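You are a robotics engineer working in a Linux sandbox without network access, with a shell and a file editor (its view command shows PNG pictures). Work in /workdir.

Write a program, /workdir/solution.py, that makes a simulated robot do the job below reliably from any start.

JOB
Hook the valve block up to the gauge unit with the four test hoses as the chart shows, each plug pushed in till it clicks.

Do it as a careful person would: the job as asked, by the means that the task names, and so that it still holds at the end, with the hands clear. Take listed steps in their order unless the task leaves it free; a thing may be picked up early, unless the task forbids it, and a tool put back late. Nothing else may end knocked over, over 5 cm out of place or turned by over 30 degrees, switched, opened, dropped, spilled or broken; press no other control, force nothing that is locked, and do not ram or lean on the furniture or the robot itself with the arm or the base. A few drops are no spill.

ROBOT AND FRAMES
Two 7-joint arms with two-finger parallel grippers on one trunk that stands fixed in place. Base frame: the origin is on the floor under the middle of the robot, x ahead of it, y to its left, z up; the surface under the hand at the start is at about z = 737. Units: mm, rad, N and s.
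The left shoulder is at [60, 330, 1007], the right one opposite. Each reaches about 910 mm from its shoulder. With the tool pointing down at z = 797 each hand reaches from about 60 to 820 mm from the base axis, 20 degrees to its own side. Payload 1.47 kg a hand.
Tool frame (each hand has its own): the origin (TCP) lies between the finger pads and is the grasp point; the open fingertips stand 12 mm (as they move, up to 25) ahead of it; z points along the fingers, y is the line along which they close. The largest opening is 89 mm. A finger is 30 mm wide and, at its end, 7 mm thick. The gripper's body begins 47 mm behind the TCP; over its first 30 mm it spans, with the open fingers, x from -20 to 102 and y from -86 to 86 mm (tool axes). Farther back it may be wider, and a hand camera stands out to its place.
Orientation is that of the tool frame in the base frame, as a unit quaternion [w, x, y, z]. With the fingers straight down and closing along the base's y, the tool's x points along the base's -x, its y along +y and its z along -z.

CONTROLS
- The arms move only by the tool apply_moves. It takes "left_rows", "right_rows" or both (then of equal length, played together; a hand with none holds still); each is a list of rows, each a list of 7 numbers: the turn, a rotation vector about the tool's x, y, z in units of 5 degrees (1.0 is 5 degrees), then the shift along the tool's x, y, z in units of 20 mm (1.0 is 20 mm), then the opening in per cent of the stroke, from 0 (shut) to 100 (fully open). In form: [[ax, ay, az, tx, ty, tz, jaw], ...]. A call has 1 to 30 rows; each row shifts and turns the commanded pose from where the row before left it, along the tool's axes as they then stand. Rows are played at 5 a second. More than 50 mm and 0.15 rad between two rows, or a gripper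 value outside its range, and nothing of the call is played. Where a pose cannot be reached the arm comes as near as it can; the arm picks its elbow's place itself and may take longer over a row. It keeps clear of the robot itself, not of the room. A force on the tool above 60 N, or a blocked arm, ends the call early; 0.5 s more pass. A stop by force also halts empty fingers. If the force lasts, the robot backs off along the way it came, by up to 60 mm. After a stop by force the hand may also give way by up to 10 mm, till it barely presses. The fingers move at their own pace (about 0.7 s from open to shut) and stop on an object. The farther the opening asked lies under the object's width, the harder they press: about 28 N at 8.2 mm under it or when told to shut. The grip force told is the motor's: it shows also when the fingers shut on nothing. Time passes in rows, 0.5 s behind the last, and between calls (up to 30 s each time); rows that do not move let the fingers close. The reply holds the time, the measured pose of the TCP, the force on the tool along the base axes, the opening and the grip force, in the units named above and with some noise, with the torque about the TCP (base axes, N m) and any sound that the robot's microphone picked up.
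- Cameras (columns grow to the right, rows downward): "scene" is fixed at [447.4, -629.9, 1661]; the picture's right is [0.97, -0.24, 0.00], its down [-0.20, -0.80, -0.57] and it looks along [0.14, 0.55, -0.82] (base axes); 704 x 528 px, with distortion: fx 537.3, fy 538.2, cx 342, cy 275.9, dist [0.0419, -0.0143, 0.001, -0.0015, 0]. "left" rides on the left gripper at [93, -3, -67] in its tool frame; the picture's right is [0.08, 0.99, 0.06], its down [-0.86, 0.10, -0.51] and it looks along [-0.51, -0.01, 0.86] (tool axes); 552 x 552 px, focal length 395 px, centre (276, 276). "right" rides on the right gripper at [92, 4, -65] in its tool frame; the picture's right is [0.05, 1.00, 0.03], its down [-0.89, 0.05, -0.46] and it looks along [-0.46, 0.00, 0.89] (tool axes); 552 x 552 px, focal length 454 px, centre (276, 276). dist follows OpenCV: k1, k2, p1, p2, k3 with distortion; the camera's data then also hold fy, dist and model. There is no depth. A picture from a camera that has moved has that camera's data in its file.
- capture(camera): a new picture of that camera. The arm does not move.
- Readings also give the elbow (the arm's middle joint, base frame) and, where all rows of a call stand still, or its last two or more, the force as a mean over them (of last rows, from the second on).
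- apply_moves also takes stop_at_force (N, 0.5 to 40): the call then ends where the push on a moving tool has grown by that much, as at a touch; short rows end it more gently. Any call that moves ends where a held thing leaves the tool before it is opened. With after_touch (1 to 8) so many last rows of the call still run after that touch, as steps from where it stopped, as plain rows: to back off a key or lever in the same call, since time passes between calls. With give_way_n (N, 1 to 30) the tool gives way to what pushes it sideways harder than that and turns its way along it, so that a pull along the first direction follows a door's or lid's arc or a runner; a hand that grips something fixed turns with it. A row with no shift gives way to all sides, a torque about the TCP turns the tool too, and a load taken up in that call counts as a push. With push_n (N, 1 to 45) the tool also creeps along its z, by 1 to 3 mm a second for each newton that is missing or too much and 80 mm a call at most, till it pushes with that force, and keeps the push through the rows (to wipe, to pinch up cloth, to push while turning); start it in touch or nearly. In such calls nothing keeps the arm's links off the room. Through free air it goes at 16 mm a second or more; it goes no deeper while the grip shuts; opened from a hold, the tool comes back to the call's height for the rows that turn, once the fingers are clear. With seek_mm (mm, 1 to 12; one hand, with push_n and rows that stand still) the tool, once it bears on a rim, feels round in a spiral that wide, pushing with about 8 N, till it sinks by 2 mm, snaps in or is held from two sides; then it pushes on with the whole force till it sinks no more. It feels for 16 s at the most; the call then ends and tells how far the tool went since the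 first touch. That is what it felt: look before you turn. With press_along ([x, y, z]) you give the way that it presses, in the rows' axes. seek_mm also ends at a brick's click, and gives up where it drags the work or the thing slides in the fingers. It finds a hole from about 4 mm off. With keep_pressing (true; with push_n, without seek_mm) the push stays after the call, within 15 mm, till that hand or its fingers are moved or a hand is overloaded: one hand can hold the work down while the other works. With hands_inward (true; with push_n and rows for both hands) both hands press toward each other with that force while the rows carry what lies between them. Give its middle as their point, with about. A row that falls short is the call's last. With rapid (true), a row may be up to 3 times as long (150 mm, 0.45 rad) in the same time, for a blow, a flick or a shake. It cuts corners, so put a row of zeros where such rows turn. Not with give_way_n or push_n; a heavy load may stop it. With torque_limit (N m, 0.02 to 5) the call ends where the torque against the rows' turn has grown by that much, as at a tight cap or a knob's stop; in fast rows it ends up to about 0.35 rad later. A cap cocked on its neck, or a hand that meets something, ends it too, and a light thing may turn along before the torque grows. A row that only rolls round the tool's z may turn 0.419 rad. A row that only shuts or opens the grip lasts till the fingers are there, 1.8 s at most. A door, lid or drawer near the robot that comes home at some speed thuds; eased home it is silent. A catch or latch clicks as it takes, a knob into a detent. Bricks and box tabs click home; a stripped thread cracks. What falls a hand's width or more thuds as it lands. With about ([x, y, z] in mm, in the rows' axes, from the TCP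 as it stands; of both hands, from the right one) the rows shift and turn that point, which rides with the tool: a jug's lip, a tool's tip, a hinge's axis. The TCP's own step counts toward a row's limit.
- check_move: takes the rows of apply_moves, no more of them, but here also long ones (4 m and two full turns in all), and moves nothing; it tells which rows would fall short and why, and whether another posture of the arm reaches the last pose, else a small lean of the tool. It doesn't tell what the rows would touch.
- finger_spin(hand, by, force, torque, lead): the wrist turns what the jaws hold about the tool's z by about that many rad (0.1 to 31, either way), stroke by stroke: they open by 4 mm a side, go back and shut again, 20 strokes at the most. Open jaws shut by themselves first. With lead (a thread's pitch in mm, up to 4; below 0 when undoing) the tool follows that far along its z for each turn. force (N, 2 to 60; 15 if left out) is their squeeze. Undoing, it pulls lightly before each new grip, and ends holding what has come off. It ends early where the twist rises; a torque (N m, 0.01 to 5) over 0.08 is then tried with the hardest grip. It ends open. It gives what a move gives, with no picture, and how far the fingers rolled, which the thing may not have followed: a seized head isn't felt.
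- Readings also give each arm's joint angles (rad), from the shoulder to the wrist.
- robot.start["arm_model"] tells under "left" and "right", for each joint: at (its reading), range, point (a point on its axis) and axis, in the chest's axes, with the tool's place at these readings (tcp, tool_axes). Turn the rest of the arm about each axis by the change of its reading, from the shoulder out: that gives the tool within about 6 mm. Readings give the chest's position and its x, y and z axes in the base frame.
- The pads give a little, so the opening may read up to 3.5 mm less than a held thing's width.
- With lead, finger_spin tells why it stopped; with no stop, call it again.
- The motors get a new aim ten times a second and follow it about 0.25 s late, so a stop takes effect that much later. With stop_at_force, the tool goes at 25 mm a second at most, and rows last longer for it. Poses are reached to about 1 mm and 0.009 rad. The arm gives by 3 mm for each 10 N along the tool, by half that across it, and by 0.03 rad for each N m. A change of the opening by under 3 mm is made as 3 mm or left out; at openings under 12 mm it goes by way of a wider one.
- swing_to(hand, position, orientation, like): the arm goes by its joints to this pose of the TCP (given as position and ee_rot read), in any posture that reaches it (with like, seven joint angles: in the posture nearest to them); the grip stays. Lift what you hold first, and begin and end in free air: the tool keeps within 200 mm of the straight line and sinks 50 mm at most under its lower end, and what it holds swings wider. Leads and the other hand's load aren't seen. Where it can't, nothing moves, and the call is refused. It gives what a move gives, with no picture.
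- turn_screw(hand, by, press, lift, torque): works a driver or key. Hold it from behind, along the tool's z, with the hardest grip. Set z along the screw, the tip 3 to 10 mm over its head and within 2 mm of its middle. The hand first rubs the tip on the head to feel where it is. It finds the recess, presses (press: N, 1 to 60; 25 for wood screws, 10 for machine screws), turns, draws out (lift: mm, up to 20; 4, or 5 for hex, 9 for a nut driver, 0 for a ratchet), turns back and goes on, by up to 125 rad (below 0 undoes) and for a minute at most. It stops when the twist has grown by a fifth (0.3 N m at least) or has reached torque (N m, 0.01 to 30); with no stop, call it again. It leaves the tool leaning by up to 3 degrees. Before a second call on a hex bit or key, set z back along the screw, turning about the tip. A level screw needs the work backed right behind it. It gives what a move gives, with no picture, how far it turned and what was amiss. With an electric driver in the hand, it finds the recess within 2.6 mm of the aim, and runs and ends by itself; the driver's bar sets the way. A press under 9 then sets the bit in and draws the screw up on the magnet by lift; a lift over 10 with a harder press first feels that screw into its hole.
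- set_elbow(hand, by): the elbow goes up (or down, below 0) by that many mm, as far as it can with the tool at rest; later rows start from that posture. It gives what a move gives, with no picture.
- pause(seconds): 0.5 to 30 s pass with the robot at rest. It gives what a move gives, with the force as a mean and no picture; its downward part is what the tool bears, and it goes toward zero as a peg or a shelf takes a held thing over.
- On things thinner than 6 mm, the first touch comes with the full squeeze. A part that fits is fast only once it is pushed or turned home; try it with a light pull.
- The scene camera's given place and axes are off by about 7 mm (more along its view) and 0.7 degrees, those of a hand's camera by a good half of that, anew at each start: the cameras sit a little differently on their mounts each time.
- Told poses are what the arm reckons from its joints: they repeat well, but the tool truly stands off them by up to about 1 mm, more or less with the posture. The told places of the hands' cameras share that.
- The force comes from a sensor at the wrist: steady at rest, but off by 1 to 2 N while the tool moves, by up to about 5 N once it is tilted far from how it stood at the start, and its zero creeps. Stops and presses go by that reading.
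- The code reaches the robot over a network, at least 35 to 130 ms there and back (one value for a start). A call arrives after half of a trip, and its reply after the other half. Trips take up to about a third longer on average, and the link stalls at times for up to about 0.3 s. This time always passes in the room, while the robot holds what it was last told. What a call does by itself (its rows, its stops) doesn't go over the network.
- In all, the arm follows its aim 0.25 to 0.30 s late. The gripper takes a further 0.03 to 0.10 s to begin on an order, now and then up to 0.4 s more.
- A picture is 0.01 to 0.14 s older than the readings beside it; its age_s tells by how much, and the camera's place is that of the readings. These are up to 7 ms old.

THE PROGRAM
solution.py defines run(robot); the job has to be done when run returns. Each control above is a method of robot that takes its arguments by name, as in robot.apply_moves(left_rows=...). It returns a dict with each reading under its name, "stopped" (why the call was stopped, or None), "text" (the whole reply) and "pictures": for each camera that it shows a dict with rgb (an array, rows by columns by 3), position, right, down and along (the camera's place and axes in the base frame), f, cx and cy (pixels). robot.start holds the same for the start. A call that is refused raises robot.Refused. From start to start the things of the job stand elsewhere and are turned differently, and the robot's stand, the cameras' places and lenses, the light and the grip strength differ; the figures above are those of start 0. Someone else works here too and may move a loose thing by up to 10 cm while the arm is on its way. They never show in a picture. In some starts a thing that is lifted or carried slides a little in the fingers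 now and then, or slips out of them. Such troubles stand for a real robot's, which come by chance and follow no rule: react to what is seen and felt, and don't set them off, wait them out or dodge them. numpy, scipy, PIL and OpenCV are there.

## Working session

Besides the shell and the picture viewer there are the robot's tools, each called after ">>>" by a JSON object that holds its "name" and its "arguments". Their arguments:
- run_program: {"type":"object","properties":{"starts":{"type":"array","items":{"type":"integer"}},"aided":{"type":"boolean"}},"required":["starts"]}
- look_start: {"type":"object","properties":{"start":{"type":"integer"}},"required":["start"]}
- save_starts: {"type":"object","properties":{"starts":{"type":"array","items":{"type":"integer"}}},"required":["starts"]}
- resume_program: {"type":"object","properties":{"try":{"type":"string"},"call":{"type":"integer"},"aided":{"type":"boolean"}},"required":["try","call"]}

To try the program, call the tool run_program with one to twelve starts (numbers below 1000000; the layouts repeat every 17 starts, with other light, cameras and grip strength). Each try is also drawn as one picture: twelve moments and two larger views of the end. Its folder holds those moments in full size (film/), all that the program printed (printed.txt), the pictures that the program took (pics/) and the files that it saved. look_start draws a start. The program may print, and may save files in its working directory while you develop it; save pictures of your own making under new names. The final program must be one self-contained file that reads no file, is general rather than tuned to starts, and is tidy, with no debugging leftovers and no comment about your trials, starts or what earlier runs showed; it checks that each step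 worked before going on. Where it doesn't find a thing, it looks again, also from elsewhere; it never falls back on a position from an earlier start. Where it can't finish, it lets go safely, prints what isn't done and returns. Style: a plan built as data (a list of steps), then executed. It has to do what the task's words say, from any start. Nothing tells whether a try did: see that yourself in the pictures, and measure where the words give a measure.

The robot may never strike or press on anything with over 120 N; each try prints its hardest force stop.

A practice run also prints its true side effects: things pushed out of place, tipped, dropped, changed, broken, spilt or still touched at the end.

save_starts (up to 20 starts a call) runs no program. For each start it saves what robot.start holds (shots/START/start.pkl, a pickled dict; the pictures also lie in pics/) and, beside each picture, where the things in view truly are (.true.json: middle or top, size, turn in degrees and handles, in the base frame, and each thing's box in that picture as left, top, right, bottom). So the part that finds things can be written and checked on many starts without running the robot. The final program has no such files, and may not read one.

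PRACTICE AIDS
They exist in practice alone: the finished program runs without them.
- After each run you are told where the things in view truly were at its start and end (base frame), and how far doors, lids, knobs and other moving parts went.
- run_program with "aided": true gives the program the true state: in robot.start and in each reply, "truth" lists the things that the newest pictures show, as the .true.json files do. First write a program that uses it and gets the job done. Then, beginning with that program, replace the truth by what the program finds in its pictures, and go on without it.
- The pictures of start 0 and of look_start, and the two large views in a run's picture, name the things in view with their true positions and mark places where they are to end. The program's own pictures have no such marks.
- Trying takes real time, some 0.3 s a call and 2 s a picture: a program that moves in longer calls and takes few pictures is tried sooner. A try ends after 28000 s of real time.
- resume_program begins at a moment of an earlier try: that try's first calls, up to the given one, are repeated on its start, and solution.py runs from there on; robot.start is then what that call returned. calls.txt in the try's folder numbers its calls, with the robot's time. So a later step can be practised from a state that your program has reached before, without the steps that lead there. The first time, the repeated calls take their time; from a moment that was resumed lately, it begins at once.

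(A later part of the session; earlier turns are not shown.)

```bash
cd /workdir && cat src/e_plugs.py src/z_debug.py dev.py; cat t_fit.py | head -40
```

```text
# ---------------------------------------------------------------- hoses and plugs

SURE_PLUG, LIKELY_PLUG = 0.84, 0.62


@dataclass
class Plug:
    """`middle` is the middle of the coloured sleeve; `axis` points toward the nipple."""
    colour: str
    middle: np.ndarray
    axis: np.ndarray
    score: float = 0.0


def membership(strength, least):
    """1 on a thing and 0 off it, with the edge where its strength has fallen to a half."""
    peak = cv2.dilate(cv2.GaussianBlur(strength.astype(np.float32), (0, 0), 1.0), np.ones((5, 5), np.uint8))
    return np.clip(2.5 * strength / np.maximum(peak, least) - 0.7, 0, 1)


class BenchMap:
    """A picture laid flat at the plugs' height, a millimetre to the pixel, as one map per hose colour."""

    def __init__(self, view, hidden, middle, half_size, scale):
        self.view, self.scale, self.found = view, scale, {}
        self.grid = plane_grid(middle, AHEAD, LEFT, *half_size, 1.0)
        steep = unit(view.origin - self.grid)[..., 2] > 0.6
        self.valid = steep & view.shows(self.grid, 2) & (view.sample(self.grid, hidden) < 0.01)
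        if not self.valid.any():
            raise StepFailed("the picture does not show the bench")
        self.image = view.sample(self.grid)
        nearest = ndimage.distance_transform_edt(~self.valid, return_distances=False, return_indices=True)
        ground = cv2.medianBlur(self.image[tuple(nearest)].astype(np.uint8), 51).astype(np.float32) + 2
        cast = self.bench_colour(ground)
        ground /= cast
        level = ground.mean(-1, keepdims=True)
        self.plain = self.valid & (np.ptp(ground / level, axis=-1) < 0.2) & (level[..., 0] > 0.25)
        balanced = (self.image + 2) / cast / np.maximum(level, 0.25)
        slope = ndimage.gaussian_gradient_magnitude(np.log(balanced.mean(-1)), 1.0)
        self.edges = np.clip(slope / 0.08, 0, 1) * self.valid
        self.maps = {colour: membership(tint, 0.3) * self.plain for colour, tint in tints(balanced).items()}
        lighter = np.minimum(np.log(balanced.min(-1)), 0.3)
        sharp = cv2.dilate(self.edges, np.ones((15, 15), np.uint8)) > 0.45
        self.maps["white"] = membership(lighter, 0.2) * self.plain * sharp

    def bench_colour(self, ground):
        """The commonest colour, which is the bench's."""
        pixels = ground[self.valid][::37]
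        chroma = pixels / pixels.sum(-1, keepdims=True)
        votes = cKDTree(chroma).query_ball_point(chroma[::20], 0.015, return_length=True)
        return np.median(pixels[np.linalg.norm(chroma - chroma[20 * np.argmax(votes)], axis=1) < 0.02], axis=0)

    def at(self, image, points):
        pixels = np.atleast_2d(points[..., :2] - self.grid[0, 0, :2])
        return sample_pixels(image, pixels.reshape(len(pixels), -1, 2)).reshape(points.shape[:-1])

    def plugs(self, colour):
        """The plugs of one colour, best first."""
        if colour in self.found:
            return self.found[colour]
        thick = cv2.GaussianBlur(self.maps[colour].astype(np.float32), (0, 0), 5.0 * self.scale)
        peaks = np.argwhere((thick > 0.5) & (thick == ndimage.maximum_filter(thick, 11)))
        peaks = sorted(map(tuple, peaks), key=lambda peak: -thick[peak])[:25]
        kept = self.found[colour] = []
        for plug in sorted((self.match_plug(colour, self.grid[peak]) for peak in peaks), key=lambda plug: -plug.score):
            if all(np.linalg.norm(plug.middle - other.middle) > 14 for other in kept):
                kept.append(plug)
        return kept

    def match_plug(self, colour, near):
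        """The best fit of a plug near a point: a sleeve with a nut ahead of it and a hose behind it."""
        middles = plane_grid(near, AHEAD, LEFT, 7.5, 7.5, 1.5).reshape(-1, 3)
        yaws = np.arange(0.0, 360.0, 6.0)
        cos, sin = np.cos(np.radians(yaws))[:, None, None], np.sin(np.radians(yaws))[:, None, None]

        def values(image, along, across):
            a, b = self.scale * np.array(np.meshgrid(along, across))
            return self.at(image, middles[:, None, None, None, :2] + np.stack([a * cos - b * sin, a * sin + b * cos], -1))

        def mean(image, along, across):
            return values(image, along, across).mean((-1, -2))

        share, along, across = self.maps[colour], np.linspace(-10, 10, 7), [-5, -4, 0, 4, 5]
        sleeve = mean(share, along, across) - 0.7 * mean(share, along, [-11, -9.5, 9.5, 11])
        sleeve -= 0.4 * mean(share, [-15.5, -18], [-7, -5.5, 5.5, 7]) + 0.3 * mean(share, [38, 42, 46], [-2, 0, 2])
        if colour != "white":
            sleeve -= 0.3 * mean(share, [15, 18], across)
        hose = values(share, [-26, -30, -36, -39, -42], [-3, 0, 3]).max(-2).mean(-1)
        metal = mean(self.edges, [14, 18, 22], [-7, -4, 4, 7]) + mean(self.edges, [26, 30], [-2.5, 2.5])
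        score = 0.65 * sleeve + 0.15 * hose + 0.1 * metal
        i, j = np.unravel_index(np.argmax(score), score.shape)
        return Plug(colour, middles[i], heading(yaws[j]), float(score[i, j]))

    def trace(self, colour, start, way):
        """Follows a hose from `start` along `way`, also under others, in steps of 5 mm."""
        share = cv2.GaussianBlur(self.maps[colour].astype(np.float32), (0, 0), 1.2)
        bends, ahead = np.arange(-40.0, 41.0, 4.0), np.array([4.0, 7.0, 10.0, 14.0, 18.0])
        points, yaw, seen = [start], yaw_of(way), 1
        while len(points) - seen < 6 and len(points) < HOSE_LENGTH * self.scale / 5:
            probes = points[-1] + np.array([heading(yaw + bend) for bend in bends])[:, None] * ahead[:, None]
            yaw += bends[np.argmax(self.at(share, probes).mean(-1) - 0.002 * np.abs(bends))]
            points.append(points[-1] + 5 * heading(yaw))
            if self.at(share, points[-1]) > 0.35:
                seen = len(points)
        return np.array(points[:seen])

    def stroke(self, points, width):
        """The mask of a line through the points."""
        pixels = np.round(np.array(points)[:, :2] - self.grid[0, 0, :2]).astype(np.int32)
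        return cv2.polylines(np.zeros(self.valid.shape, np.uint8), [pixels], False, 1, round(width)) > 0

    def clutter(self, plug=None, hose=()):
        """The mask of all hoses and plugs but for one plug and a stretch of its hose."""
        def body(of, extra):
            ends = [of.middle + reach * self.scale * of.axis for reach in (-16, 27)]
            return self.stroke(ends, 2 * PLUG_RADIUS * self.scale + extra)

        taken = np.max(list(self.maps.values()), axis=0) > 0.6
        taken = cv2.morphologyEx(taken.astype(np.uint8), cv2.MORPH_OPEN, np.ones((2, 2), np.uint8)) > 0
        for colour in COLOURS:
            for other in self.plugs(colour):
                taken |= body(other, 0) & (other.score > SURE_PLUG)
        if plug is not None:
            taken &= ~body(plug, 5)
        if len(hose) > 1:
            taken &= ~self.stroke(hose, 9)
        return taken

    def right_edge(self, left_limit):
        """The bench's right edge as (point, yaw): the first long step into the dark, or None."""
        light = np.where(self.valid, np.log(self.image.mean(-1) + 8), np.nan).astype(np.float32)
        middle, yaws = self.grid.mean((0, 1)), np.arange(-6.0, 6.1, 1.0)
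        lines = np.array([heading(yaw) for yaw in yaws])[:, None] * np.arange(-160.0, 161.0, 8.0)[:, None]
        best = None
        for y in np.arange(left_limit, self.grid[0, 0, 1] + 6, -2.0):
            point = np.array([middle[0], y, middle[2]])
            steps = self.at(light, point + lines + 4 * LEFT) - self.at(light, point + lines - 4 * LEFT)
            votes = np.sum(np.nan_to_num(steps) > 0.25, axis=1)
            if votes.max() > (best[0] if best else 16):
                best = votes.max(), point, yaws[np.argmax(votes)]
            if best and best[1][1] - y > 12:
                break
        return best and best[1:]


def plug_outline(view, middles, axes, scale, from_behind):
    """Pixels on the outline of the sleeve for many poses at once, and the way out of it at each."""
    toward = view.origin - middles
    toward = toward - axes * np.sum(toward * axes, -1, keepdims=True)
    limit = np.arccos(PLUG_RADIUS * scale / np.linalg.norm(toward, axis=-1, keepdims=True))
    first, half, radius = unit(toward), SLEEVE / 2, PLUG_RADIUS
    second = np.cross(axes, first)
    along, arc = np.linspace(2 - half, half - 2, 9), np.linspace(-1.0, 1.0, 13)
    # Each piece: (along the axis, radius, angle, step outward along the axis, step outward in radius).
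    pieces = [(along, radius, limit, 0, 1), (along, radius, -limit, 0, 1), (half, radius, arc, 1, 0)]
    if from_behind:
        far = np.linspace(1.6, 2.4, 6)
        pieces += [(0.8 - half, radius, np.r_[far, -far], 0, 1), (-half, 4.0, 1.6 * arc, 0, -1)]
    else:
        pieces += [(-half, radius, arc, -1, 0)]

    def pixels(s, r, angle):
        s, r, angle = (x[..., None] for x in np.broadcast_arrays(s, r, angle, limit)[:3])
        radial = np.cos(angle) * first[:, None] + np.sin(angle) * second[:, None]
        return view.project(middles[:, None] + scale * (s * axes[:, None] + r * radial))

    points, normals = [], []
    for s, r, angle, ds, dr in pieces:
        on = pixels(s, r, angle)
        tangent = (pixels(s + 0.1, r, angle) if np.ndim(s) else pixels(s, r, angle + 0.02)) - on
        normal = unit(tangent[..., ::-1] * [1, -1])
        points.append(on)
        normals.append(normal * np.sign(np.sum(normal * (pixels(s + ds, r + dr, angle) - on), -1, keepdims=True)))
    return np.concatenate(points, 1), np.concatenate(normals, 1)


def fit_plug(views, guess, scale, spread):
    """Fits the sleeve's outline in the pictures; the score is the share of it that lies on an edge.

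    `spread` tells how far off the guess may be: along, across and up in mm, then yaw and pitch.
    """
    spread = np.array(spread, float)
    side = unit(np.cross(UP, guess.axis))
    frame = np.array([guess.axis, side, np.cross(guess.axis, side)])
    images = [cv2.GaussianBlur(view.rgb.astype(np.float32), (0, 0), 0.7) for view in views]
    behind = [unit(view.origin - guess.middle) @ guess.axis < -0.35 for view in views]

    def poses(x):
        return guess.middle + x[:, :3] @ frame, unit(guess.axis + np.radians(x[:, 3:]) @ frame[1:])

    def outlines(x):
        return [plug_outline(view, *poses(x), scale, rear) for view, rear in zip(views, behind)]

    def contrast(image, points, normals, gap):
        inside, outside = (sample_pixels(image, points + way * gap * normals) for way in (-1, 1))
        change = (inside - outside) / (inside.mean(-1) + outside.mean(-1) + 50)[..., None]
        light = change.mean(-1)
        if guess.colour == "white":
            return np.maximum(light, -0.5 * light)
        return np.maximum(1.5 * (change[..., COLOURS.index(guess.colour)] - light) + 0.25 * np.abs(light), 0)

    random = np.random.default_rng(0)
    x, scatter = np.zeros(5), np.diag(spread ** 2)
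    for gap in np.geomspace(4.0, 1.3, 10):
        trials = random.multivariate_normal(x, scatter, 700)
        merit = np.mean([np.tanh(contrast(image, *outline, gap) / 0.15).mean(-1)
                         for image, outline in zip(images, outlines(trials))], axis=0)
        best = trials[np.argsort(0.006 * np.sum((trials / spread) ** 2, -1) - merit)[:50]]
        x, scatter = best.mean(0), 1.6 * np.cov(best.T) + np.diag((0.02 * spread) ** 2)

    offsets = np.arange(-2.5, 2.51, 0.125)
    for _ in range(3):
        targets, ways, weights = [], [], []
        for image, (points, normals) in zip(images, outlines(x[None])):
            profile = contrast(image, points + offsets[:, None, None] * normals, normals, 1.0)
            shift = offsets[np.argmax(ndimage.gaussian_filter1d(profile, 3, axis=0), axis=0)]
            targets.append(points[0] + shift[:, None] * normals[0])
            ways.append(normals[0])
            weights.append(np.clip(profile.max(0) / 0.05 - 0.2, 0, 1) * (np.abs(shift) < 2.4))
        targets, ways, weights = map(np.concatenate, (targets, ways, weights))

        def misses(y):
            return np.sum((np.concatenate([points[0] for points, _ in outlines(y[None])]) - targets) * ways, -1)

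        x = least_squares(lambda y: np.r_[np.arcsinh(1.5 * misses(y)) * weights / 1.8, y / spread], x).x
    middles, axes = poses(x[None])
    return Plug(guess.colour, middles[0], axes[0], float(np.mean((weights > 0.4) & (np.abs(misses(x)) < 1.5))))




# ---- development wrapper
import pickle, time, traceback
np.set_printoptions(suppress=True, precision=1, linewidth=200)
_LOG = []; _TR = open("trace.txt", "w"); _N = [0, 0.0]
def _t(*a):
    print(*a, file=_TR); _TR.flush()
def _fmt(x):
    if isinstance(x, Plug): return f"Plug({x.colour} {x.middle} ax{np.round(x.axis*100)} s{x.score:.2f})"
    if isinstance(x, Pose): return f"Pose({x.place} {x.angles})"
    if isinstance(x, Grip): return f"Grip({_fmt(x.pose)} w{x.opening:.0f} b{x.behind:.0f} {'DIRECT' if x.direct else 'RELAY'} c{x.cost:.0f})"
    if isinstance(x, Panel): return f"Panel({x.middle} y{x.yaw:.1f} s{x.scale:.3f})"
    if isinstance(x, (View, BenchMap, Workplace)): return f"#{getattr(getattr(x,'view',x),'n','')}"
    if isinstance(x, Arm): return x.name
    if isinstance(x, dict): return str(list(x))[:60]
    if isinstance(x, (tuple, list)): return "(" + " ".join(_fmt(y) for y in x[:5]) + ")"
    if isinstance(x, float): return f"{x:.2f}"
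    return str(x)[:70]
def _wrap(owner, name, args=False):
    f = owner[name] if isinstance(owner, dict) else getattr(owner, name, None)
    if f is None: return
    def g(*a, **k):
        if args: _t(f"[{_N[0]}] >> {name}", _fmt(a))
        try: r = f(*a, **k)
        except Exception as e:
            _t(f"[{_N[0]}] !! {name}", repr(e)[:200]); raise
        if r is not None: _t(f"[{_N[0]}] == {name}", _fmt(r))
        return r
    if isinstance(owner, dict): owner[name] = g
    else: setattr(owner, name, g)
for _n in ("calibrate",): _wrap(globals(), _n)
for _n in ("examine", "choose_grip", "take", "in_hand", "sits_well", "free_place", "steady_gauge", "enter_port", "push_home", "insert", "sight_port", "is_seated", "recheck_unit"): _wrap(Job, _n)
for _n in ("connect", "lay_down", "bring_out", "inspect", "free_hose"): _wrap(Job, _n, True)
_wrap(BenchMap, "right_edge")
_look = Arm.look
def _look2(self):
    v = _look(self); v.n = _N[0]; _LOG.append(dict(n=_N[0], hand=self.name, mount=self.mount.copy(), pic=self.robot.pic, reading={k: x for k, x in self.reading.items() if k not in ("pictures", "truth")}, truth=self.robot.truth)); return v
Arm.look = _look2
_FITS = []; _fit = fit_plug
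def fit_plug(views, guess, scale, spread):
    r = _fit(views, guess, scale, spread); _FITS.append(([v.n for v in views], vars(guess), scale, spread, vars(r))); return r
class _Proxy:
    def __init__(s, r): s._r = r; s.start = r.start; s.Refused = r.Refused
    def __getattr__(s, name):
        def call(**k):
            r = getattr(s._r, name)(**k); _N[0] += 1
            if name == "capture":
                s.pic = r["pictures"][k["camera"]]; s.truth = r.get("truth"); _t(f"  {_N[0]} pic {k['camera']}")
            elif name == "check_move": _t(f"  {_N[0]} check", r["text"][:150])
            else:
                h = k.get("hand") or ("left" if "left_rows" in k else "right"); _N[1] = r["time_s"]
                odd = [l[:110] for l in r["text"].split("\n") if not l.startswith(("left_", "right_", "chest", "time_s")) and "joints allow" not in l]
                _t(f"  {_N[0]} t{r['time_s']:.0f} {name[:5]} {h[0]} n{len(k.get(h + '_rows', []))} {r[h + '_position']} F{r[h + '_force']} w{r[h + '_width']} q{np.array(r[h + '_joint angles'])}", *odd)
            return r
        return call
_JOB = []; _init = Job.__init__
def _init2(self, robot): _init(self, robot); _JOB.append(self)
Job.__init__ = _init2
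_run = run
def run(robot):
    t = time.time(); p = _Proxy(robot)
    try: _run(p)
    except Exception: print(traceback.format_exc()[-600:])
    j = _JOB[0]
    for e in _LOG: e["pic"] = dict(e["pic"], rgb=cv2.imencode(".png", e["pic"]["rgb"])[1])
    pickle.dump(dict(log=_LOG, fits=_FITS, panels={k: vars(v) for k, v in j.panels.items()}, edge=j.edge), open("log.pkl", "wb"))
    print(f"real {time.time() - t:.0f}s cpu {time.process_time():.0f}s")
import numpy as np,cv2,pickle,json
from scipy.spatial.transform import Rotation as Rot
np.set_printoptions(suppress=True,precision=2,linewidth=170)
def camR(p):
    M=np.array([p['right'],p['down'],p['along']],float).T
    u,_,v=np.linalg.svd(M); return u@v
def proj(p,X):
    c=(np.asarray(X,float)-p['position'])@camR(p)
    x=c[...,0]/c[...,2];y=c[...,1]/c[...,2]
    if 'dist' in p:
        k1,k2,p1,p2,k3=p['dist'];r=x*x+y*y;g=1+k1*r+k2*r*r+k3*r**3
        x,y=x*g+2*p1*x*y+p2*(r+2*x*x),y*g+p1*(r+2*y*y)+2*p2*x*y
    uv=np.stack([x*p['f']+p['cx'],y*p.get('fy',p['f'])+p['cy']],-1)
    uv[c[...,2]<=0]=-1e4
    return uv
def ray(p,uv):
    d=camR(p)@np.array([(uv[0]-p['cx'])/p['f'],(uv[1]-p['cy'])/p['f'],1]);return d/np.linalg.norm(d)
def tri(obs):
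    A=np.zeros((3,3));b=np.zeros(3)
    for p,uv in obs:
        d=ray(p,uv);M=np.eye(3)-np.outer(d,d);A+=M;b+=M@p['position']
    return np.linalg.solve(A,b)
def rect(p,o,u,v,ur,vr,res):
    a=np.arange(ur[0],ur[1],res);b=np.arange(vr[0],vr[1],res)
    X=np.asarray(o,float)+a[None,:,None]*np.asarray(u,float)+b[:,None,None]*np.asarray(v,float)
    uv=proj(p,X).astype(np.float32)
    return cv2.remap(p['rgb'],uv[...,0],uv[...,1],cv2.INTER_CUBIC)
def save(n,im): cv2.imwrite(f'/workdir/v/{n}.png',im[...,::-1] if im.ndim==3 else im)
def tile(ims,n):
    h=max(i.shape[0] for i in ims);w=max(i.shape[1] for i in ims)
    ims=[np.pad(i if i.ndim==3 else np.dstack([i]*3),((0,h-i.shape[0]),(0,w-i.shape[1]),(0,0))) for i in ims]
    while len(ims)%n: ims.append(ims[0]*0)
    return np.vstack([np.hstack(ims[i:i+n]) for i in range(0,len(ims),n)])
def truth(i):
    T={}
    for c in ['scene','left','right']:
        for t in json.load(open(f'/workdir/shots/{i}/pics/000_{c}.true.json'))['things']:
            T[(t['name'],tuple(t.get('centre',[])))]=t
    return list(T.values())
def shot(i): return pickle.load(open(f'/workdir/shots/{i}/start.pkl','rb'))
S7=[1,2,5,6,7,8,10,11,13,14,15,16]
def log7(i):
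    L=pickle.load(open(f'/workdir/runs/007_start{i}/log.pkl','rb'))
    T={}
    for t,c,r in L:
        for x in r['truth']: T[(x['name'],tuple(np.round(np.array(x['centre'])/5)))]=x
    return [r['pictures'][c] for t,c,r in L],list(T.values())
from dev import *
import time,sys
exec(''.join(open(f'src/{n}.py').read() for n in ['a_geometry','b_ports','c_chart','d_shapes','e_plugs']))
def overlay(v,p,s,half=70,k=3):
    pts,n=plug_outline(v,p.middle[None],p.axis[None],s,unit(v.origin-p.middle)@p.axis<-.35)
    c=v.project(p.middle); M=np.array([[-k,0,k*(c[0]+half)],[0,-k,k*(c[1]+half)]])
    im=cv2.warpAffine(v.rgb,M,(2*k*half,2*k*half),flags=cv2.INTER_CUBIC); im=(255*(im/255.)**.7).astype(np.uint8)
    for q in pts[0]: cv2.circle(im,tuple(np.round(M@np.r_[q,1]).astype(int)),1,(255,255,0),-1)
    for a,h in ((33,0),(22,7),(-22,0)): cv2.circle(im,tuple(np.round(M@np.r_[v.project(p.middle+s*(a*p.axis+h*UP)),1]).astype(int)),2,(0,255,255),-1)
    return im
if __name__=='__main__':
    L=pickle.load(open('runs/003_start0/log.pkl','rb'));s=1.067;ims=[]
    for k,col,c,yaw in ((2,'white',[623,147,744.5],117),(5,'red',[659,-443,744.5],-61),(7,'red',[659,-443,802.5],-61),(8,'red',[664,-212,786],11)):
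        v=View(L[k][2]['pictures'][L[k][1]]); g=Plug(col,np.array(c)-10.5*s*heading(yaw),heading(yaw)); t=time.time()
        p=fit_plug([v],g,s,[4,4,4,4,5]); print(p.middle-g.middle,round(yaw_of(p.axis),1),round(np.degrees(p.axis[2]),1),round(p.score,2),round(time.time()-t,2))
        ims.append(overlay(v,p,s))
    save('a',tile(ims,4))
```

```bash
cd /workdir && ls runs/009_start6 && grep '^\[' runs/009_start6/trace.txt | cut -c1-220 | wc && grep '^\[' runs/009_start6/trace.txt | cut -c1-200 | head -120
```

```text
calls.txt
film
film.png
log.pkl
pics
printed.txt
solution.py
trace.txt
    251    2806   17201
[14] == calibrate (Panel([690.  175.9 782. ] y2.8 s0.933) [-0.4  0.2  0.4 -0.6  1.8 -0.7] 0.56)
[28] == calibrate (Panel([728.6 -81.3 782.7] y2.5 s0.935) [ 0.4 -0.1 -0.2 -1.4 -0.7  5.6] 0.22)
[32] == right_edge ([ 568.6 -390.1  749.2] 2.00)
[36] >> connect (# blue valve block 3)
[40] == examine (Plug(blue [530.2 266.5 748.2] ax[ -6. 100.  -1.] s1.00) #40)
[41] == choose_grip Grip(Pose([530.6 259.1 769.4] [93.5 14.   0. ]) w26 b0 DIRECT c0)
[46] == take Plug(blue [-1.8 -0.  23.2] ax[-96.   0.  29.] s0.00)
[49] == in_hand Plug(blue [-2.2 -0.1 22.9] ax[-96.   1.  28.] s0.82)
[49] == sits_well True
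[51] == in_hand Plug(blue [-2.3  0.4 23.2] ax[-96.  -1.  28.] s0.77)
[53] == enter_port Pose([654.4 106.1 803.8] [ 3.3 16.2  0. ])
[65] == push_home (False True)
[66] == insert False
[66] == free_place Pose([520.4 193.3 770.5] [90. 14.  0.])
[66] >> lay_down (# left Pose([520.4 193.3 770.5] [90. 14.  0.]) Grip(Pose([530.6 259.1 769.4] [93.5 14.   0. ]) w26 b0 DIRECT c0))
[76] == examine (Plug(blue [519.7 190.  748.4] ax[  2. 100.  -1.] s1.00) #76)
[77] == choose_grip Grip(Pose([519.5 182.6 769.5] [88.6 14.   0. ]) w26 b0 DIRECT c0)
[82] == take Plug(blue [-1.6 -0.  22.4] ax[-96.  -0.  29.] s0.00)
[85] == in_hand Plug(blue [-1.9  0.4 22.3] ax[-96.   1.  28.] s0.80)
[85] == sits_well True
[87] == in_hand Plug(blue [-2.  -0.  22.9] ax[-96.   1.  28.] s0.86)
[90] == enter_port Pose([654.9 106.8 803.6] [ 2.5 16.3  0. ])
[98] == push_home (True True)
[100] == insert True
[100] >> connect (# white valve block 2)
[105] == examine (Plug(white [562.3 315.8 748.8] ax[-40.  92.  -1.] s0.98) #105)
[106] == choose_grip Grip(Pose([565.3 309.  770. ] [113.4  14.    0. ]) w26 b0 DIRECT c0)
[111] == take Plug(white [-2.2 -0.  22.6] ax[-96.  -0.  26.] s0.00)
[114] == in_hand Plug(white [-2.4  0.1 22.5] ax[-94.  -2.  34.] s0.66)
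[114] == sits_well True
[116] == in_hand Plug(white [-2.4 -0.2 22.6] ax[-94.  -2.  35.] s0.73)
[147] !! enter_port StepFailed('the plug did not enter the port')
[147] !! insert StepFailed('the plug did not enter the port')
[155] == examine (Plug(white [659.3 149.5 748.2] ax[ 99. -16.   1.] s1.00) #155)
[156] == choose_grip Grip(Pose([651.9 150.7 769.6] [-9.1 14.   0. ]) w20 b0 DIRECT c8)
[161] == take Plug(white [-1.9 -0.  26. ] ax[-94.   0.  35.] s0.00)
[164] == in_hand Plug(white [-1.5 -0.1 26.9] ax[-96.   2.  27.] s0.89)
[164] == sits_well False
[164] == insert False
[164] == free_place Pose([578.  193.7 770.3] [40. 14.  0.])
[164] >> lay_down (# left Pose([578.  193.7 770.3] [40. 14.  0.]) Grip(Pose([651.9 150.7 769.6] [-9.1 14.   0. ]) w20 b0 DIRECT c8))
[174] == examine (Plug(white [583.1 200.6 748.3] ax[88. 47.  0.] s0.98) #174)
[175] == choose_grip Grip(Pose([576.6 197.2 769.5] [27.8 14.   0. ]) w26 b0 DIRECT c0)
[180] == take Plug(white [-1.8  0.  22.7] ax[-96.  -0.  27.] s0.00)
[183] == in_hand Plug(white [-1.8  0.1 22.7] ax[-96.   0.  28.] s0.82)
[183] == sits_well True
[185] == in_hand Plug(white [-2.2 -0.3 22.3] ax[-93.   2.  35.] s0.71)
[188] == enter_port Pose([650.4 152.4 801.5] [ 1.3 20.8  0. ])
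[200] == push_home (False True)
[201] == insert False
[201] == free_place Pose([557.7 174.  770.2] [40. 14.  0.])
[201] >> lay_down (# left Pose([557.7 174.  770.2] [40. 14.  0.]) Grip(Pose([576.6 197.2 769.5] [27.8 14.   0. ]) w26 b0 DIRECT c0))
[211] == examine (Plug(white [553.  172.4 748.3] ax[89. 46.  0.] s0.98) #211)
[212] == choose_grip Grip(Pose([546.4 169.  769.5] [27.1 14.   0. ]) w26 b0 DIRECT c0)
[217] == take Plug(white [-2.  -0.  22.1] ax[-93.  -0.  36.] s0.00)
[220] == in_hand Plug(white [-2.1  0.2 22. ] ax[-94.  -2.  35.] s0.71)
[220] == sits_well True
[222] == in_hand Plug(white [-2.2 -0.1 21.8] ax[-94.  -2.  35.] s0.71)
[234] == enter_port Pose([650.9 152.3 801.2] [ 3.4 20.7  0. ])
[247] == push_home (False True)
[248] == insert False
[248] == free_place Pose([518.1 174.4 770.2] [40. 14.  0.])
[248] >> lay_down (# left Pose([518.1 174.4 770.2] [40. 14.  0.]) Grip(Pose([546.4 169.  769.5] [27.1 14.   0. ]) w26 b0 DIRECT c0))
[258] == examine (Plug(white [522.2 175.2 748.3] ax[80. 60.  0.] s0.98) #258)
[259] == choose_grip Grip(Pose([516.3 170.8 769.5] [36.6 14.   0. ]) w26 b0 DIRECT c0)
[264] == take Plug(white [-1.6 -0.  22.9] ax[-96.  -0.  29.] s0.00)
[267] == in_hand Plug(white [-1.9 -0.3 22.5] ax[-94.  -1.  35.] s0.68)
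[267] == sits_well True
[269] == in_hand Plug(white [-1.7 -0.2 22.8] ax[-96.   0.  28.] s0.80)
[271] == enter_port Pose([652.5 152.3 802.8] [ 2.1 16.3  0. ])
[283] == push_home (False True)
[284] == insert False
[284] == free_place Pose([497.8 193.8 770.1] [40. 14.  0.])
[284] >> lay_down (# left Pose([497.8 193.8 770.1] [40. 14.  0.]) Grip(Pose([516.3 170.8 769.5] [36.6 14.   0. ]) w26 b0 DIRECT c0))
[294] == examine (Plug(white [497.2 192.9 748.2] ax[71. 71. -0.] s0.98) #294)
[295] == choose_grip Grip(Pose([491.9 187.7 769.4] [44.9 14.   0. ]) w26 b0 DIRECT c0)
[300] == take Plug(white [-2.  -0.  23.1] ax[-96.   0.  29.] s0.00)
[303] == in_hand Plug(white [-2.1 -0.1 22.8] ax[-93.   1.  36.] s0.64)
[303] == sits_well True
[305] == in_hand Plug(white [-1.9 -0.3 23. ] ax[-96.   1.  28.] s0.79)
[307] == enter_port Pose([652.  152.5 803.1] [ 1.6 16.4  0. ])
[319] == push_home (False True)
[320] == insert False
[320] == free_place Pose([517.9 214.  770.2] [40. 14.  0.])
[320] >> lay_down (# left Pose([517.9 214.  770.2] [40. 14.  0.]) Grip(Pose([491.9 187.7 769.4] [44.9 14.   0. ]) w26 b0 DIRECT c0))
[330] == examine (Plug(white [517.5 211.1 748.3] ax[72. 70. -0.] s0.98) #330)
[331] == choose_grip Grip(Pose([512.2 205.9 769.5] [44.4 14.   0. ]) w26 b0 DIRECT c0)
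[336] == take Plug(white [-2.1 -0.  23. ] ax[-96.  -0.  30.] s0.00)
[339] == in_hand Plug(white [-2.4  0.1 22.4] ax[-93.   2.  36.] s0.66)
[339] == sits_well True
[341] == in_hand Plug(white [-2.4  0.3 22.4] ax[-93.   0.  36.] s0.68)
[344] == enter_port Pose([650.2 152.  801.5] [ 2.1 21.1  0. ])
[356] == push_home (False True)
[357] == insert False
[357] == free_place Pose([517.9 174.2 770.2] [40. 14.  0.])
[357] >> lay_down (# left Pose([517.9 174.2 770.2] [40. 14.  0.]) Grip(Pose([512.2 205.9 769.5] [44.4 14.   0. ]) w26 b0 DIRECT c0))
[362] !! connect StepFailed('it did not go in')
[362] >> connect (# green valve block 1)
[367] == examine (Plug(green [425.5 318.5 747.9] ax[-34.  94.  -1.] s1.00) #367)
[368] == choose_grip Grip(Pose([428.  311.5 769.1] [109.7  14.    0. ]) w26 b0 DIRECT c0)
[373] == take Plug(green [-1.1  0.  22.9] ax[-95.   0.  30.] s0.00)
[376] == in_hand Plug(green [-1.5 -0.2 22.3] ax[-96.   0.  29.] s0.80)
[376] == sits_well True
[378] == in_hand Plug(green [-1.6 -0.2 22.6] ax[-96.   1.  29.] s0.79)
[388] == enter_port Pose([650.7 197.2 802.7] [ 1.7 16.6  0. ])
[393] == push_home (True True)
[395] == insert True
[395] >> connect (# red valve block 0)
[400] == examine (Plug(red [652.1 259.1 747.9] ax[13. 99. -1.] s1.00) #400)
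[401] == choose_grip Grip(Pose([643.2 257.4 774.6] [262.7  28.   18. ]) w21 b8 RELAY c84)
[407] == take Plug(red [16.4 -0.  23.8] ax[ 86.   0. -51.] s0.00)
[408] == free_place Pose([562.   99.5 771.5] [245.  28.   0.])
[408] >> lay_down (# left Pose([562.   99.5 771.5] [245.  28.   0.]) Grip(Pose([643.2 257.4 774.6] [262.7  28.   18. ]) w21 b8 RELAY c84))
[418] == examine (Plug(red [559.9 106.7 748.7] ax[51. 86. -1.] s0.91) #418)
[419] == choose_grip Grip(Pose([556.1 100.3 769.9] [59.5 14.   0. ]) w26 b0 DIRECT c0)
[424] == take Plug(red [-2.8  0.  21.3] ax[-86.   0.  51.] s0.00)
[427] == in_hand Plug(red [-2.9  0.4 21.6] ax[-84.   6.  55.] s0.77)
[427] == sits_well False
[427] == insert False
[427] == free_place Pose([537.3 133.5 770.1] [40. 14.  0.])
```

```bash
cd /workdir && show(){ awk -v a=$2 -v b=$3 '/^  [0-9]/{ if($1>=a && $1<=b) print }' runs/$1/trace.txt | sed 's/ q\[[^]]*\]//' | cut -c1-170; }; show 009_start6 50 66; echo; show 009_start6 86 99; echo; show 009_start6 268 284; echo; show 009_start6 377 394
```

```text
  50 t73 apply l n7 [640.2, 105.9, 803.4] F[-0.4, -0.4, 0.0] w13.3
  51 pic left
  52 t74 apply l n2 [649.2, 106.2, 803.8] F[-0.4, -0.3, 0.0] w13.3
  53 t77 apply l n8 [660.1, 106.6, 803.4] F[-8.7, 0.5, 2.0] w13.3
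  54 t78 apply l n5 [663.5, 106.4, 803.0] F[-21.6, 2.6, 7.1] w13.3
  55 t79 apply l n2 [667.0, 106.5, 803.8] F[-20.9, 2.3, 6.5] w13.3
  56 t80 apply l n2 [669.7, 106.5, 804.3] F[-21.7, 2.9, 8.3] w13.3
  57 t81 apply l n2 [672.9, 106.8, 805.3] F[-21.5, 2.5, 8.9] w13.6
  58 t82 apply l n2 [673.0, 106.8, 805.4] F[-28.2, 3.7, 11.5] w13.3
  59 t83 apply l n2 [673.2, 106.8, 805.5] F[-35.9, 5.2, 14.4] w13.3
  60 t84 apply l n2 [673.3, 106.7, 805.6] F[-43.1, 6.7, 17.3] w13.3
  61 t86 apply l n6 [672.6, 107.0, 805.3] F[-5.5, -0.4, 1.6] w13.3
  62 t87 apply l n1 [672.5, 107.0, 805.4] F[-2.0, -0.1, 1.8] w13.3
  63 t88 apply l n1 [672.3, 107.2, 805.3] F[1.9, -1.6, 1.4] w13.3
  64 t88 apply l n2 [671.8, 107.4, 805.9] F[7.8, -1.7, -0.1] w13.3
  65 t89 apply l n1 [671.9, 107.4, 806.1] F[1.8, -0.4, 2.1] w13.3
  66 t93 apply l n16 [641.0, 105.7, 804.4] F[-0.4, -0.5, 0.2] w13.3

  86 t124 apply l n7 [640.8, 105.0, 802.8] F[-0.4, -0.7, 0.2] w13.3
  87 pic left
  88 t126 apply l n2 [649.0, 106.3, 802.9] F[-0.4, -0.7, 0.0] w13.3
  89 t127 apply l n1 [650.0, 106.7, 804.1] F[-0.4, -0.5, 0.0] w13.3
  90 t129 apply l n8 [660.3, 107.0, 803.5] F[0.0, -0.4, -0.4] w13.3 stopped in row 8 (left hand): the force on the tool changed by as much as was asked; the commanded pos
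  91 t131 apply l n5 [661.8, 106.8, 803.3] F[-16.6, 3.0, 5.4] w13.3
  92 t132 apply l n2 [662.7, 106.6, 803.0] F[-20.9, 3.4, 7.0] w13.3
  93 t133 apply l n2 [665.8, 106.6, 803.3] F[-20.9, 3.0, 7.0] w13.3
  94 t134 apply l n2 [669.8, 106.8, 804.0] F[-19.5, 3.2, 7.0] w13.3 heard: snap
  95 t135 apply l n3 [669.6, 107.1, 803.9] F[-2.6, -0.8, -1.1] w13.3
  96 t136 apply l n1 [669.6, 107.2, 803.9] F[-1.3, -0.6, -0.6] w13.3
  97 t137 apply l n2 [669.1, 107.3, 804.6] F[5.0, -1.0, -1.9] w13.3
  98 t137 apply l n1 [669.2, 107.2, 804.7] F[1.9, -0.4, -0.7] w13.3
  99 t139 apply l n3 [668.4, 107.0, 804.8] F[-0.3, -0.4, 0.1] w29.9

  268 t380 apply l n7 [637.0, 152.1, 802.0] F[-0.6, -0.9, 0.4] w13.3
  269 pic left
  270 t381 apply l n2 [647.3, 152.2, 803.0] F[-0.4, -0.7, 0.2] w13.3
  271 t384 apply l n8 [658.2, 152.0, 802.7] F[-0.2, -0.8, 0.3] w13.3 stopped in row 8 (left hand): the force on the tool changed by as much as was asked; the commanded po
  272 t385 apply l n5 [659.2, 152.3, 802.5] F[-16.8, 0.8, 6.6] w13.3
  273 t386 apply l n2 [660.3, 152.0, 802.7] F[-22.1, 1.4, 7.8] w13.3
  274 t387 apply l n2 [663.1, 152.2, 803.1] F[-22.4, 1.8, 8.9] w13.3
  275 t388 apply l n2 [666.6, 152.6, 804.0] F[-21.4, 1.7, 9.4] w13.6
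  276 t389 apply l n2 [669.8, 152.6, 804.8] F[-20.6, 1.9, 10.2] w13.6
  277 t390 apply l n2 [670.2, 152.5, 804.9] F[-28.5, 2.8, 13.4] w13.6
  278 t391 apply l n2 [670.6, 152.1, 804.8] F[-33.9, 3.8, 15.7] w13.6
  279 t392 apply l n2 [670.8, 152.0, 804.9] F[-40.9, 4.5, 18.4] w13.6
  280 t394 apply l n6 [670.1, 152.3, 804.7] F[-6.4, -0.2, 5.0] w13.3
  281 t395 apply l n1 [669.6, 152.4, 804.7] F[0.9, -1.6, 2.9] w13.3
  282 t396 apply l n2 [669.3, 152.7, 805.1] F[6.7, -2.8, 0.9] w13.3
  283 t396 apply l n1 [669.4, 152.7, 805.2] F[1.7, -1.9, 3.0] w13.3
  284 t400 apply l n15 [639.0, 151.9, 803.2] F[-0.2, -0.8, 0.3] w13.3

  377 t536 apply l n7 [636.8, 197.2, 802.0] F[-0.7, -1.0, 0.2] w13.3
  378 pic left
  379 t538 apply l n2 [645.8, 197.1, 802.6] F[-0.6, -1.2, 0.2] w13.3
  380 t540 apply l n8 [651.2, 197.2, 802.8] F[-0.7, -1.1, 1.0] w13.3 stopped in row 7 (left hand): the force on the tool changed by as much as was asked; the commanded po
  381 t541 apply l n3 [645.6, 196.5, 802.5] F[-0.5, -1.0, 0.2] w13.3
  382 t542 apply l n2 [645.6, 197.3, 801.3] F[-0.6, -1.1, 0.3] w13.3
  383 t544 apply l n8 [650.4, 196.9, 801.6] F[-2.3, -0.4, 2.8] w13.3 stopped in row 6 (left hand): the force on the tool changed by as much as was asked; the commanded po
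  384 t545 apply l n3 [644.8, 197.5, 801.1] F[-0.3, -1.2, 0.2] w13.3
  385 t546 apply l n2 [645.8, 197.8, 804.4] F[-0.3, -1.1, 0.1] w13.3
  386 t547 apply l n1 [645.2, 196.6, 804.0] F[-0.3, -1.0, 0.2] w13.3
  387 t548 apply l n1 [645.9, 196.9, 804.0] F[-0.5, -1.0, 0.2] w13.3
  388 t550 apply l n8 [656.5, 197.4, 803.7] F[-0.8, -1.1, -1.0] w13.3 stopped in row 8 (left hand): the force on the tool changed by as much as was asked; the commanded p
  389 t552 apply l n5 [659.2, 197.4, 803.6] F[-13.0, 0.5, 3.6] w13.3
  390 t553 apply l n2 [661.7, 197.4, 803.8] F[-16.0, 0.6, 5.2] w13.3 heard: snap
  391 t554 apply l n3 [661.5, 197.5, 803.5] F[-0.1, -1.5, -2.0] w13.3
  392 t555 apply l n2 [661.3, 197.7, 804.3] F[4.2, -1.8, -3.0] w13.3
  393 t556 apply l n1 [661.2, 197.8, 804.4] F[2.0, -1.4, -3.0] w13.3
  394 t558 apply l n3 [661.2, 197.7, 804.3] F[-0.6, -1.0, 0.6] w29.9
```

```bash
cd /workdir && grep '^\[' runs/009_start6/trace.txt | sed -n '121,260p' | grep -v 'lay_down\|sits_well\|insert False' | cut -c1-130
```

```text
[439] == examine (Plug(red [535.5 147.  748.3] ax[87. 49. -1.] s0.89) #439)
[440] == choose_grip Grip(Pose([529.1 143.3 769.5] [29.4 14.   0. ]) w26 b0 DIRECT c0)
[443] !! take StepFailed('the plug no longer lies where it was seen')
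[451] == examine (Plug(red [535.8 147.1 748.3] ax[87. 49. -0.] s0.82) #451)
[452] == choose_grip Grip(Pose([529.3 143.4 769.5] [29.2 14.   0. ]) w26 b0 DIRECT c0)
[455] !! take StepFailed('the plug no longer lies where it was seen')
[463] == examine (Plug(red [535.5 147.1 748.3] ax[87. 49. -0.] s0.84) #463)
[464] == choose_grip Grip(Pose([537.4 143.9 769.4] [29.7  0.  10. ]) w21 b0 RELAY c52)
[469] == take Plug(red [ 0.   0.  21.3] ax[-96.   0.  26.] s0.00)
[470] == free_place Pose([540.4  96.1 767.4] [40.  0.  0.])
[480] == examine (Plug(red [541.1  91.  748.3] ax[75. 66. -0.] s1.00) #480)
[481] == choose_grip Grip(Pose([535.5  86.1 769.5] [41.2 14.   0. ]) w26 b0 DIRECT c0)
[486] == take Plug(red [-2.3  0.  19.4] ax[-92.   0.  39.] s0.00)
[489] == in_hand Plug(red [-2.4 -0.9 19.6] ax[-92.   3.  38.] s0.86)
[491] == in_hand Plug(red [-2.7 -0.6 19.6] ax[-92.   3.  38.] s0.88)
[502] == enter_port Pose([648.1 242.5 798.3] [ 0.3 22.4  0. ])
[508] == push_home (True True)
[510] == insert True
[510] >> connect (# white gauge unit 0)
[517] == examine (Plug(white [ 667.  -215.3  748.3] ax[ 23. -97.  -1.] s1.00) #517)
[518] == choose_grip Grip(Pose([ 666.  -210.8  770.8] [-76.8  28.    0. ]) w21 b0 RELAY c53)
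[523] == take Plug(white [ 6.5  0.  22.5] ax[-87.   0.  49.] s0.00)
[524] == free_place Pose([ 558.6 -177.1  771.3] [-90.  28.   0.])
[534] == examine (Plug(white [ 561.7 -189.   748.2] ax[-38. -93.  -0.] s1.00) #534)
[535] == choose_grip Grip(Pose([ 564.5 -182.1  769.4] [-112.2   14.     0. ]) w26 b0 DIRECT c0)
[540] == take Plug(white [-2.6  0.  22.5] ax[-97.   0.  25.] s0.00)
[543] == in_hand Plug(white [-2.5 -0.1 22.9] ax[-96.  -1.  26.] s0.86)
[543] == free_place Pose([ 560.1 -138.1  770. ] [-115.   14.    0.])
[553] == examine (Plug(white [ 551.4 -142.8  748.6] ax[-13. -99.  -1.] s0.98) #553)
[554] == choose_grip Grip(Pose([ 552.4 -135.5  769.8] [-97.4  14.    0. ]) w26 b0 DIRECT c0)
[559] == take Plug(white [-2.6  0.  21.6] ax[-96.   0.  27.] s0.00)
[562] == in_hand Plug(white [-2.4 -0.1 21.6] ax[-97.  -1.  25.] s0.79)
[562] == free_place Pose([ 558.6 -177.   770. ] [-90.  14.   0.])
[572] == examine (Plug(white [ 553.9 -182.3  748.2] ax[ 25. -97.  -1.] s1.00) #572)
[573] == choose_grip Grip(Pose([ 552.1 -175.1  769.4] [-75.5  14.    0. ]) w26 b0 DIRECT c0)
[578] == take Plug(white [-2.7  0.  22.2] ax[-94.   0.  33.] s0.00)
[581] == in_hand Plug(white [-2.3 -0.2 22.7] ax[-97.  -1.  26.] s0.80)
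[581] == free_place Pose([ 558.6 -137.7  770. ] [-90.  14.   0.])
[591] == examine (Plug(white [ 557.7 -145.8  748.2] ax[ 21. -98.  -1.] s1.00) #591)
[592] == choose_grip Grip(Pose([ 556.1 -138.5  769.4] [-77.7  14.    0. ]) w26 b0 DIRECT c0)
[597] == take Plug(white [-1.5  0.  21.9] ax[-94.   0.  34.] s0.00)
[600] == in_hand Plug(white [-1.6  0.1 21.9] ax[-94.   1.  34.] s0.68)
[605] == steady_gauge (Pose([780.7  65.7 912.2] [105. -62.   0.]) Pose([764.7 125.4 956.8] [105. -62.   0.]))
[606] == in_hand Plug(white [-1.5 -0.3 21.9] ax[-96.  -1.  26.] s0.80)
[617] == enter_port Pose([686.2  18.  802.9] [ 2.8 15.2  0. ])
[623] == push_home (True True)
[629] == insert True
[629] >> connect (# red gauge unit 1)
[634] == examine (Plug(red [ 593.  -224.9  747.5] ax[-12. -99.  -1.] s1.00) #634)
[635] == choose_grip Grip(Pose([ 593.9 -217.5  768.7] [-97.  14.   0.]) w26 b0 DIRECT c0)
[640] == take Plug(red [-2.1 -0.  22.3] ax[-96.   0.  28.] s0.00)
[643] == in_hand Plug(red [-1.8  0.1 22.8] ax[-97.  -0.  25.] s0.70)
[648] == steady_gauge (Pose([781.1  62.8 914.3] [105. -55.   0.]) Pose([766.2 118.2 958.6] [105. -55.   0.]))
[649] == in_hand Plug(red [-2.1  0.1 22.3] ax[-97.  -1.  25.] s0.75)
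[653] == enter_port Pose([688.  -49.3 803.7] [ 2.8 14.5  0. ])
[658] == push_home (True True)
[664] == insert True
[664] >> connect (# blue gauge unit 3)
[669] == examine (Plug(blue [ 442.  -322.2  747.9] ax[ 15. -99.  -1.] s1.00) #669)
[670] == choose_grip Grip(Pose([ 440.8 -314.9  769.1] [-81.1  14.    0. ]) w26 b0 DIRECT c0)
[675] == take Plug(blue [-1.1 -0.  22.9] ax[-96.   0.  29.] s0.00)
[678] == in_hand Plug(blue [-1.4  0.1 23. ] ax[-96.  -1.  26.] s0.80)
[678] == free_place Pose([ 477.8 -258.3  769.9] [-90.  14.   0.])
[688] == examine (Plug(blue [ 472.  -269.9  747.9] ax[ 49. -87.  -1.] s1.00) #688)
[689] == choose_grip Grip(Pose([ 468.4 -263.5  769.1] [-60.4  14.    0. ]) w26 b0 DIRECT c0)
[694] == take Plug(blue [-1.3 -0.  22.4] ax[-97.   0.  25.] s0.00)
[697] == in_hand Plug(blue [-1.4 -0.1 22.7] ax[-98.  -2.  21.] s0.93)
[697] == free_place Pose([ 456.5 -238.6  769.9] [-65.  14.   0.])
[707] == examine (Plug(blue [ 457.4 -248.1  748. ] ax[ 70. -71.  -1.] s1.00) #707)
[708] == choose_grip Grip(Pose([ 452.2 -242.8  769.2] [-45.4  14.    0. ]) w26 b0 DIRECT c0)
[713] == take Plug(blue [-1.8  0.  22.4] ax[-97.   0.  25.] s0.00)
[716] == in_hand Plug(blue [-1.7 -0.2 22.6] ax[-98.  -2.  20.] s0.89)
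[716] == free_place Pose([ 475.5 -219.3  769.9] [-40.  14.   0.])
[726] == examine (Plug(blue [ 480.2 -225.9  748. ] ax[ 87. -48.  -1.] s1.00) #726)
[727] == choose_grip Grip(Pose([ 473.8 -222.3  769.2] [-29.  14.   0.]) w26 b0 DIRECT c0)
[732] == take Plug(blue [-2.6 -0.  22.7] ax[-97.  -0.  24.] s0.00)
[735] == in_hand Plug(blue [-2.7 -0.3 22.9] ax[-98.  -2.  21.] s0.86)
[735] == free_place Pose([ 495.4 -199.3  769.9] [-40.  14.   0.])
[745] == examine (Plug(blue [ 499.5 -207.1  748. ] ax[ 93. -37.  -1.] s1.00) #745)
[746] == choose_grip Grip(Pose([ 492.7 -204.3  769.2] [-22.  14.   0.]) w26 b0 DIRECT c0)
[751] == take Plug(blue [-2.2  0.  22.7] ax[-97.   0.  23.] s0.00)
[754] == in_hand Plug(blue [-2.4  0.  22.8] ax[-98.  -2.  21.] s0.89)
[754] == free_place Pose([ 515.4 -179.3  769.9] [-40.  14.   0.])
[764] == examine (Plug(blue [ 519.1 -186.9  748. ] ax[ 96. -27.  -2.] s1.00) #764)
[765] == choose_grip Grip(Pose([ 511.9 -185.   769.2] [-15.4  14.    0. ]) w26 b0 DIRECT c0)
[770] == take Plug(blue [-2.4 -0.  22.5] ax[-97.   0.  24.] s0.00)
[773] == in_hand Plug(blue [-2.5  0.  22.8] ax[-98.  -2.  21.] s0.88)
[773] == free_place Pose([ 535.4 -159.2  769.9] [-40.  14.   0.])
[783] == examine (Plug(blue [ 539.  -167.9  748. ] ax[ 97. -23.  -1.] s1.00) #783)
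[784] == choose_grip Grip(Pose([ 531.8 -166.1  769.2] [-13.6  14.    0. ]) w26 b0 DIRECT c0)
[789] == take Plug(blue [-1.9 -0.  22.2] ax[-97.   0.  24.] s0.00)
[792] == in_hand Plug(blue [-1.9 -0.3 22.8] ax[-98.  -2.  21.] s0.86)
[792] == free_place Pose([ 555.5 -139.3  769.9] [-40.  14.   0.])
[797] !! connect StepFailed('it did not go in')
[797] >> connect (# green gauge unit 2)
[802] == examine (Plug(green [ 398.8 -154.3  747.7] ax[ 30. -95.  -2.] s1.00) #802)
[803] == choose_grip Grip(Pose([ 396.6 -147.2  768.9] [-72.6  14.    0. ]) w26 b0 DIRECT c0)
[808] == take Plug(green [-2.5  0.  22.6] ax[-96.   0.  28.] s0.00)
[811] == in_hand Plug(green [-2.3  0.5 23. ] ax[-96.  -1.  27.] s0.75)
[816] == steady_gauge (Pose([784.7 -11.7 913.9] [105. -55.   0.]) Pose([769.8  43.7 958.4] [105. -55.   0.]))
[817] == in_hand Plug(green [-2.5  0.6 22.8] ax[-96.  -1.  27.] s0.73)
[820] == enter_port Pose([ 690.4 -116.9  803.6] [ 2.7 15.4  0. ])
[824] == push_home (True True)
[830] == insert True
```

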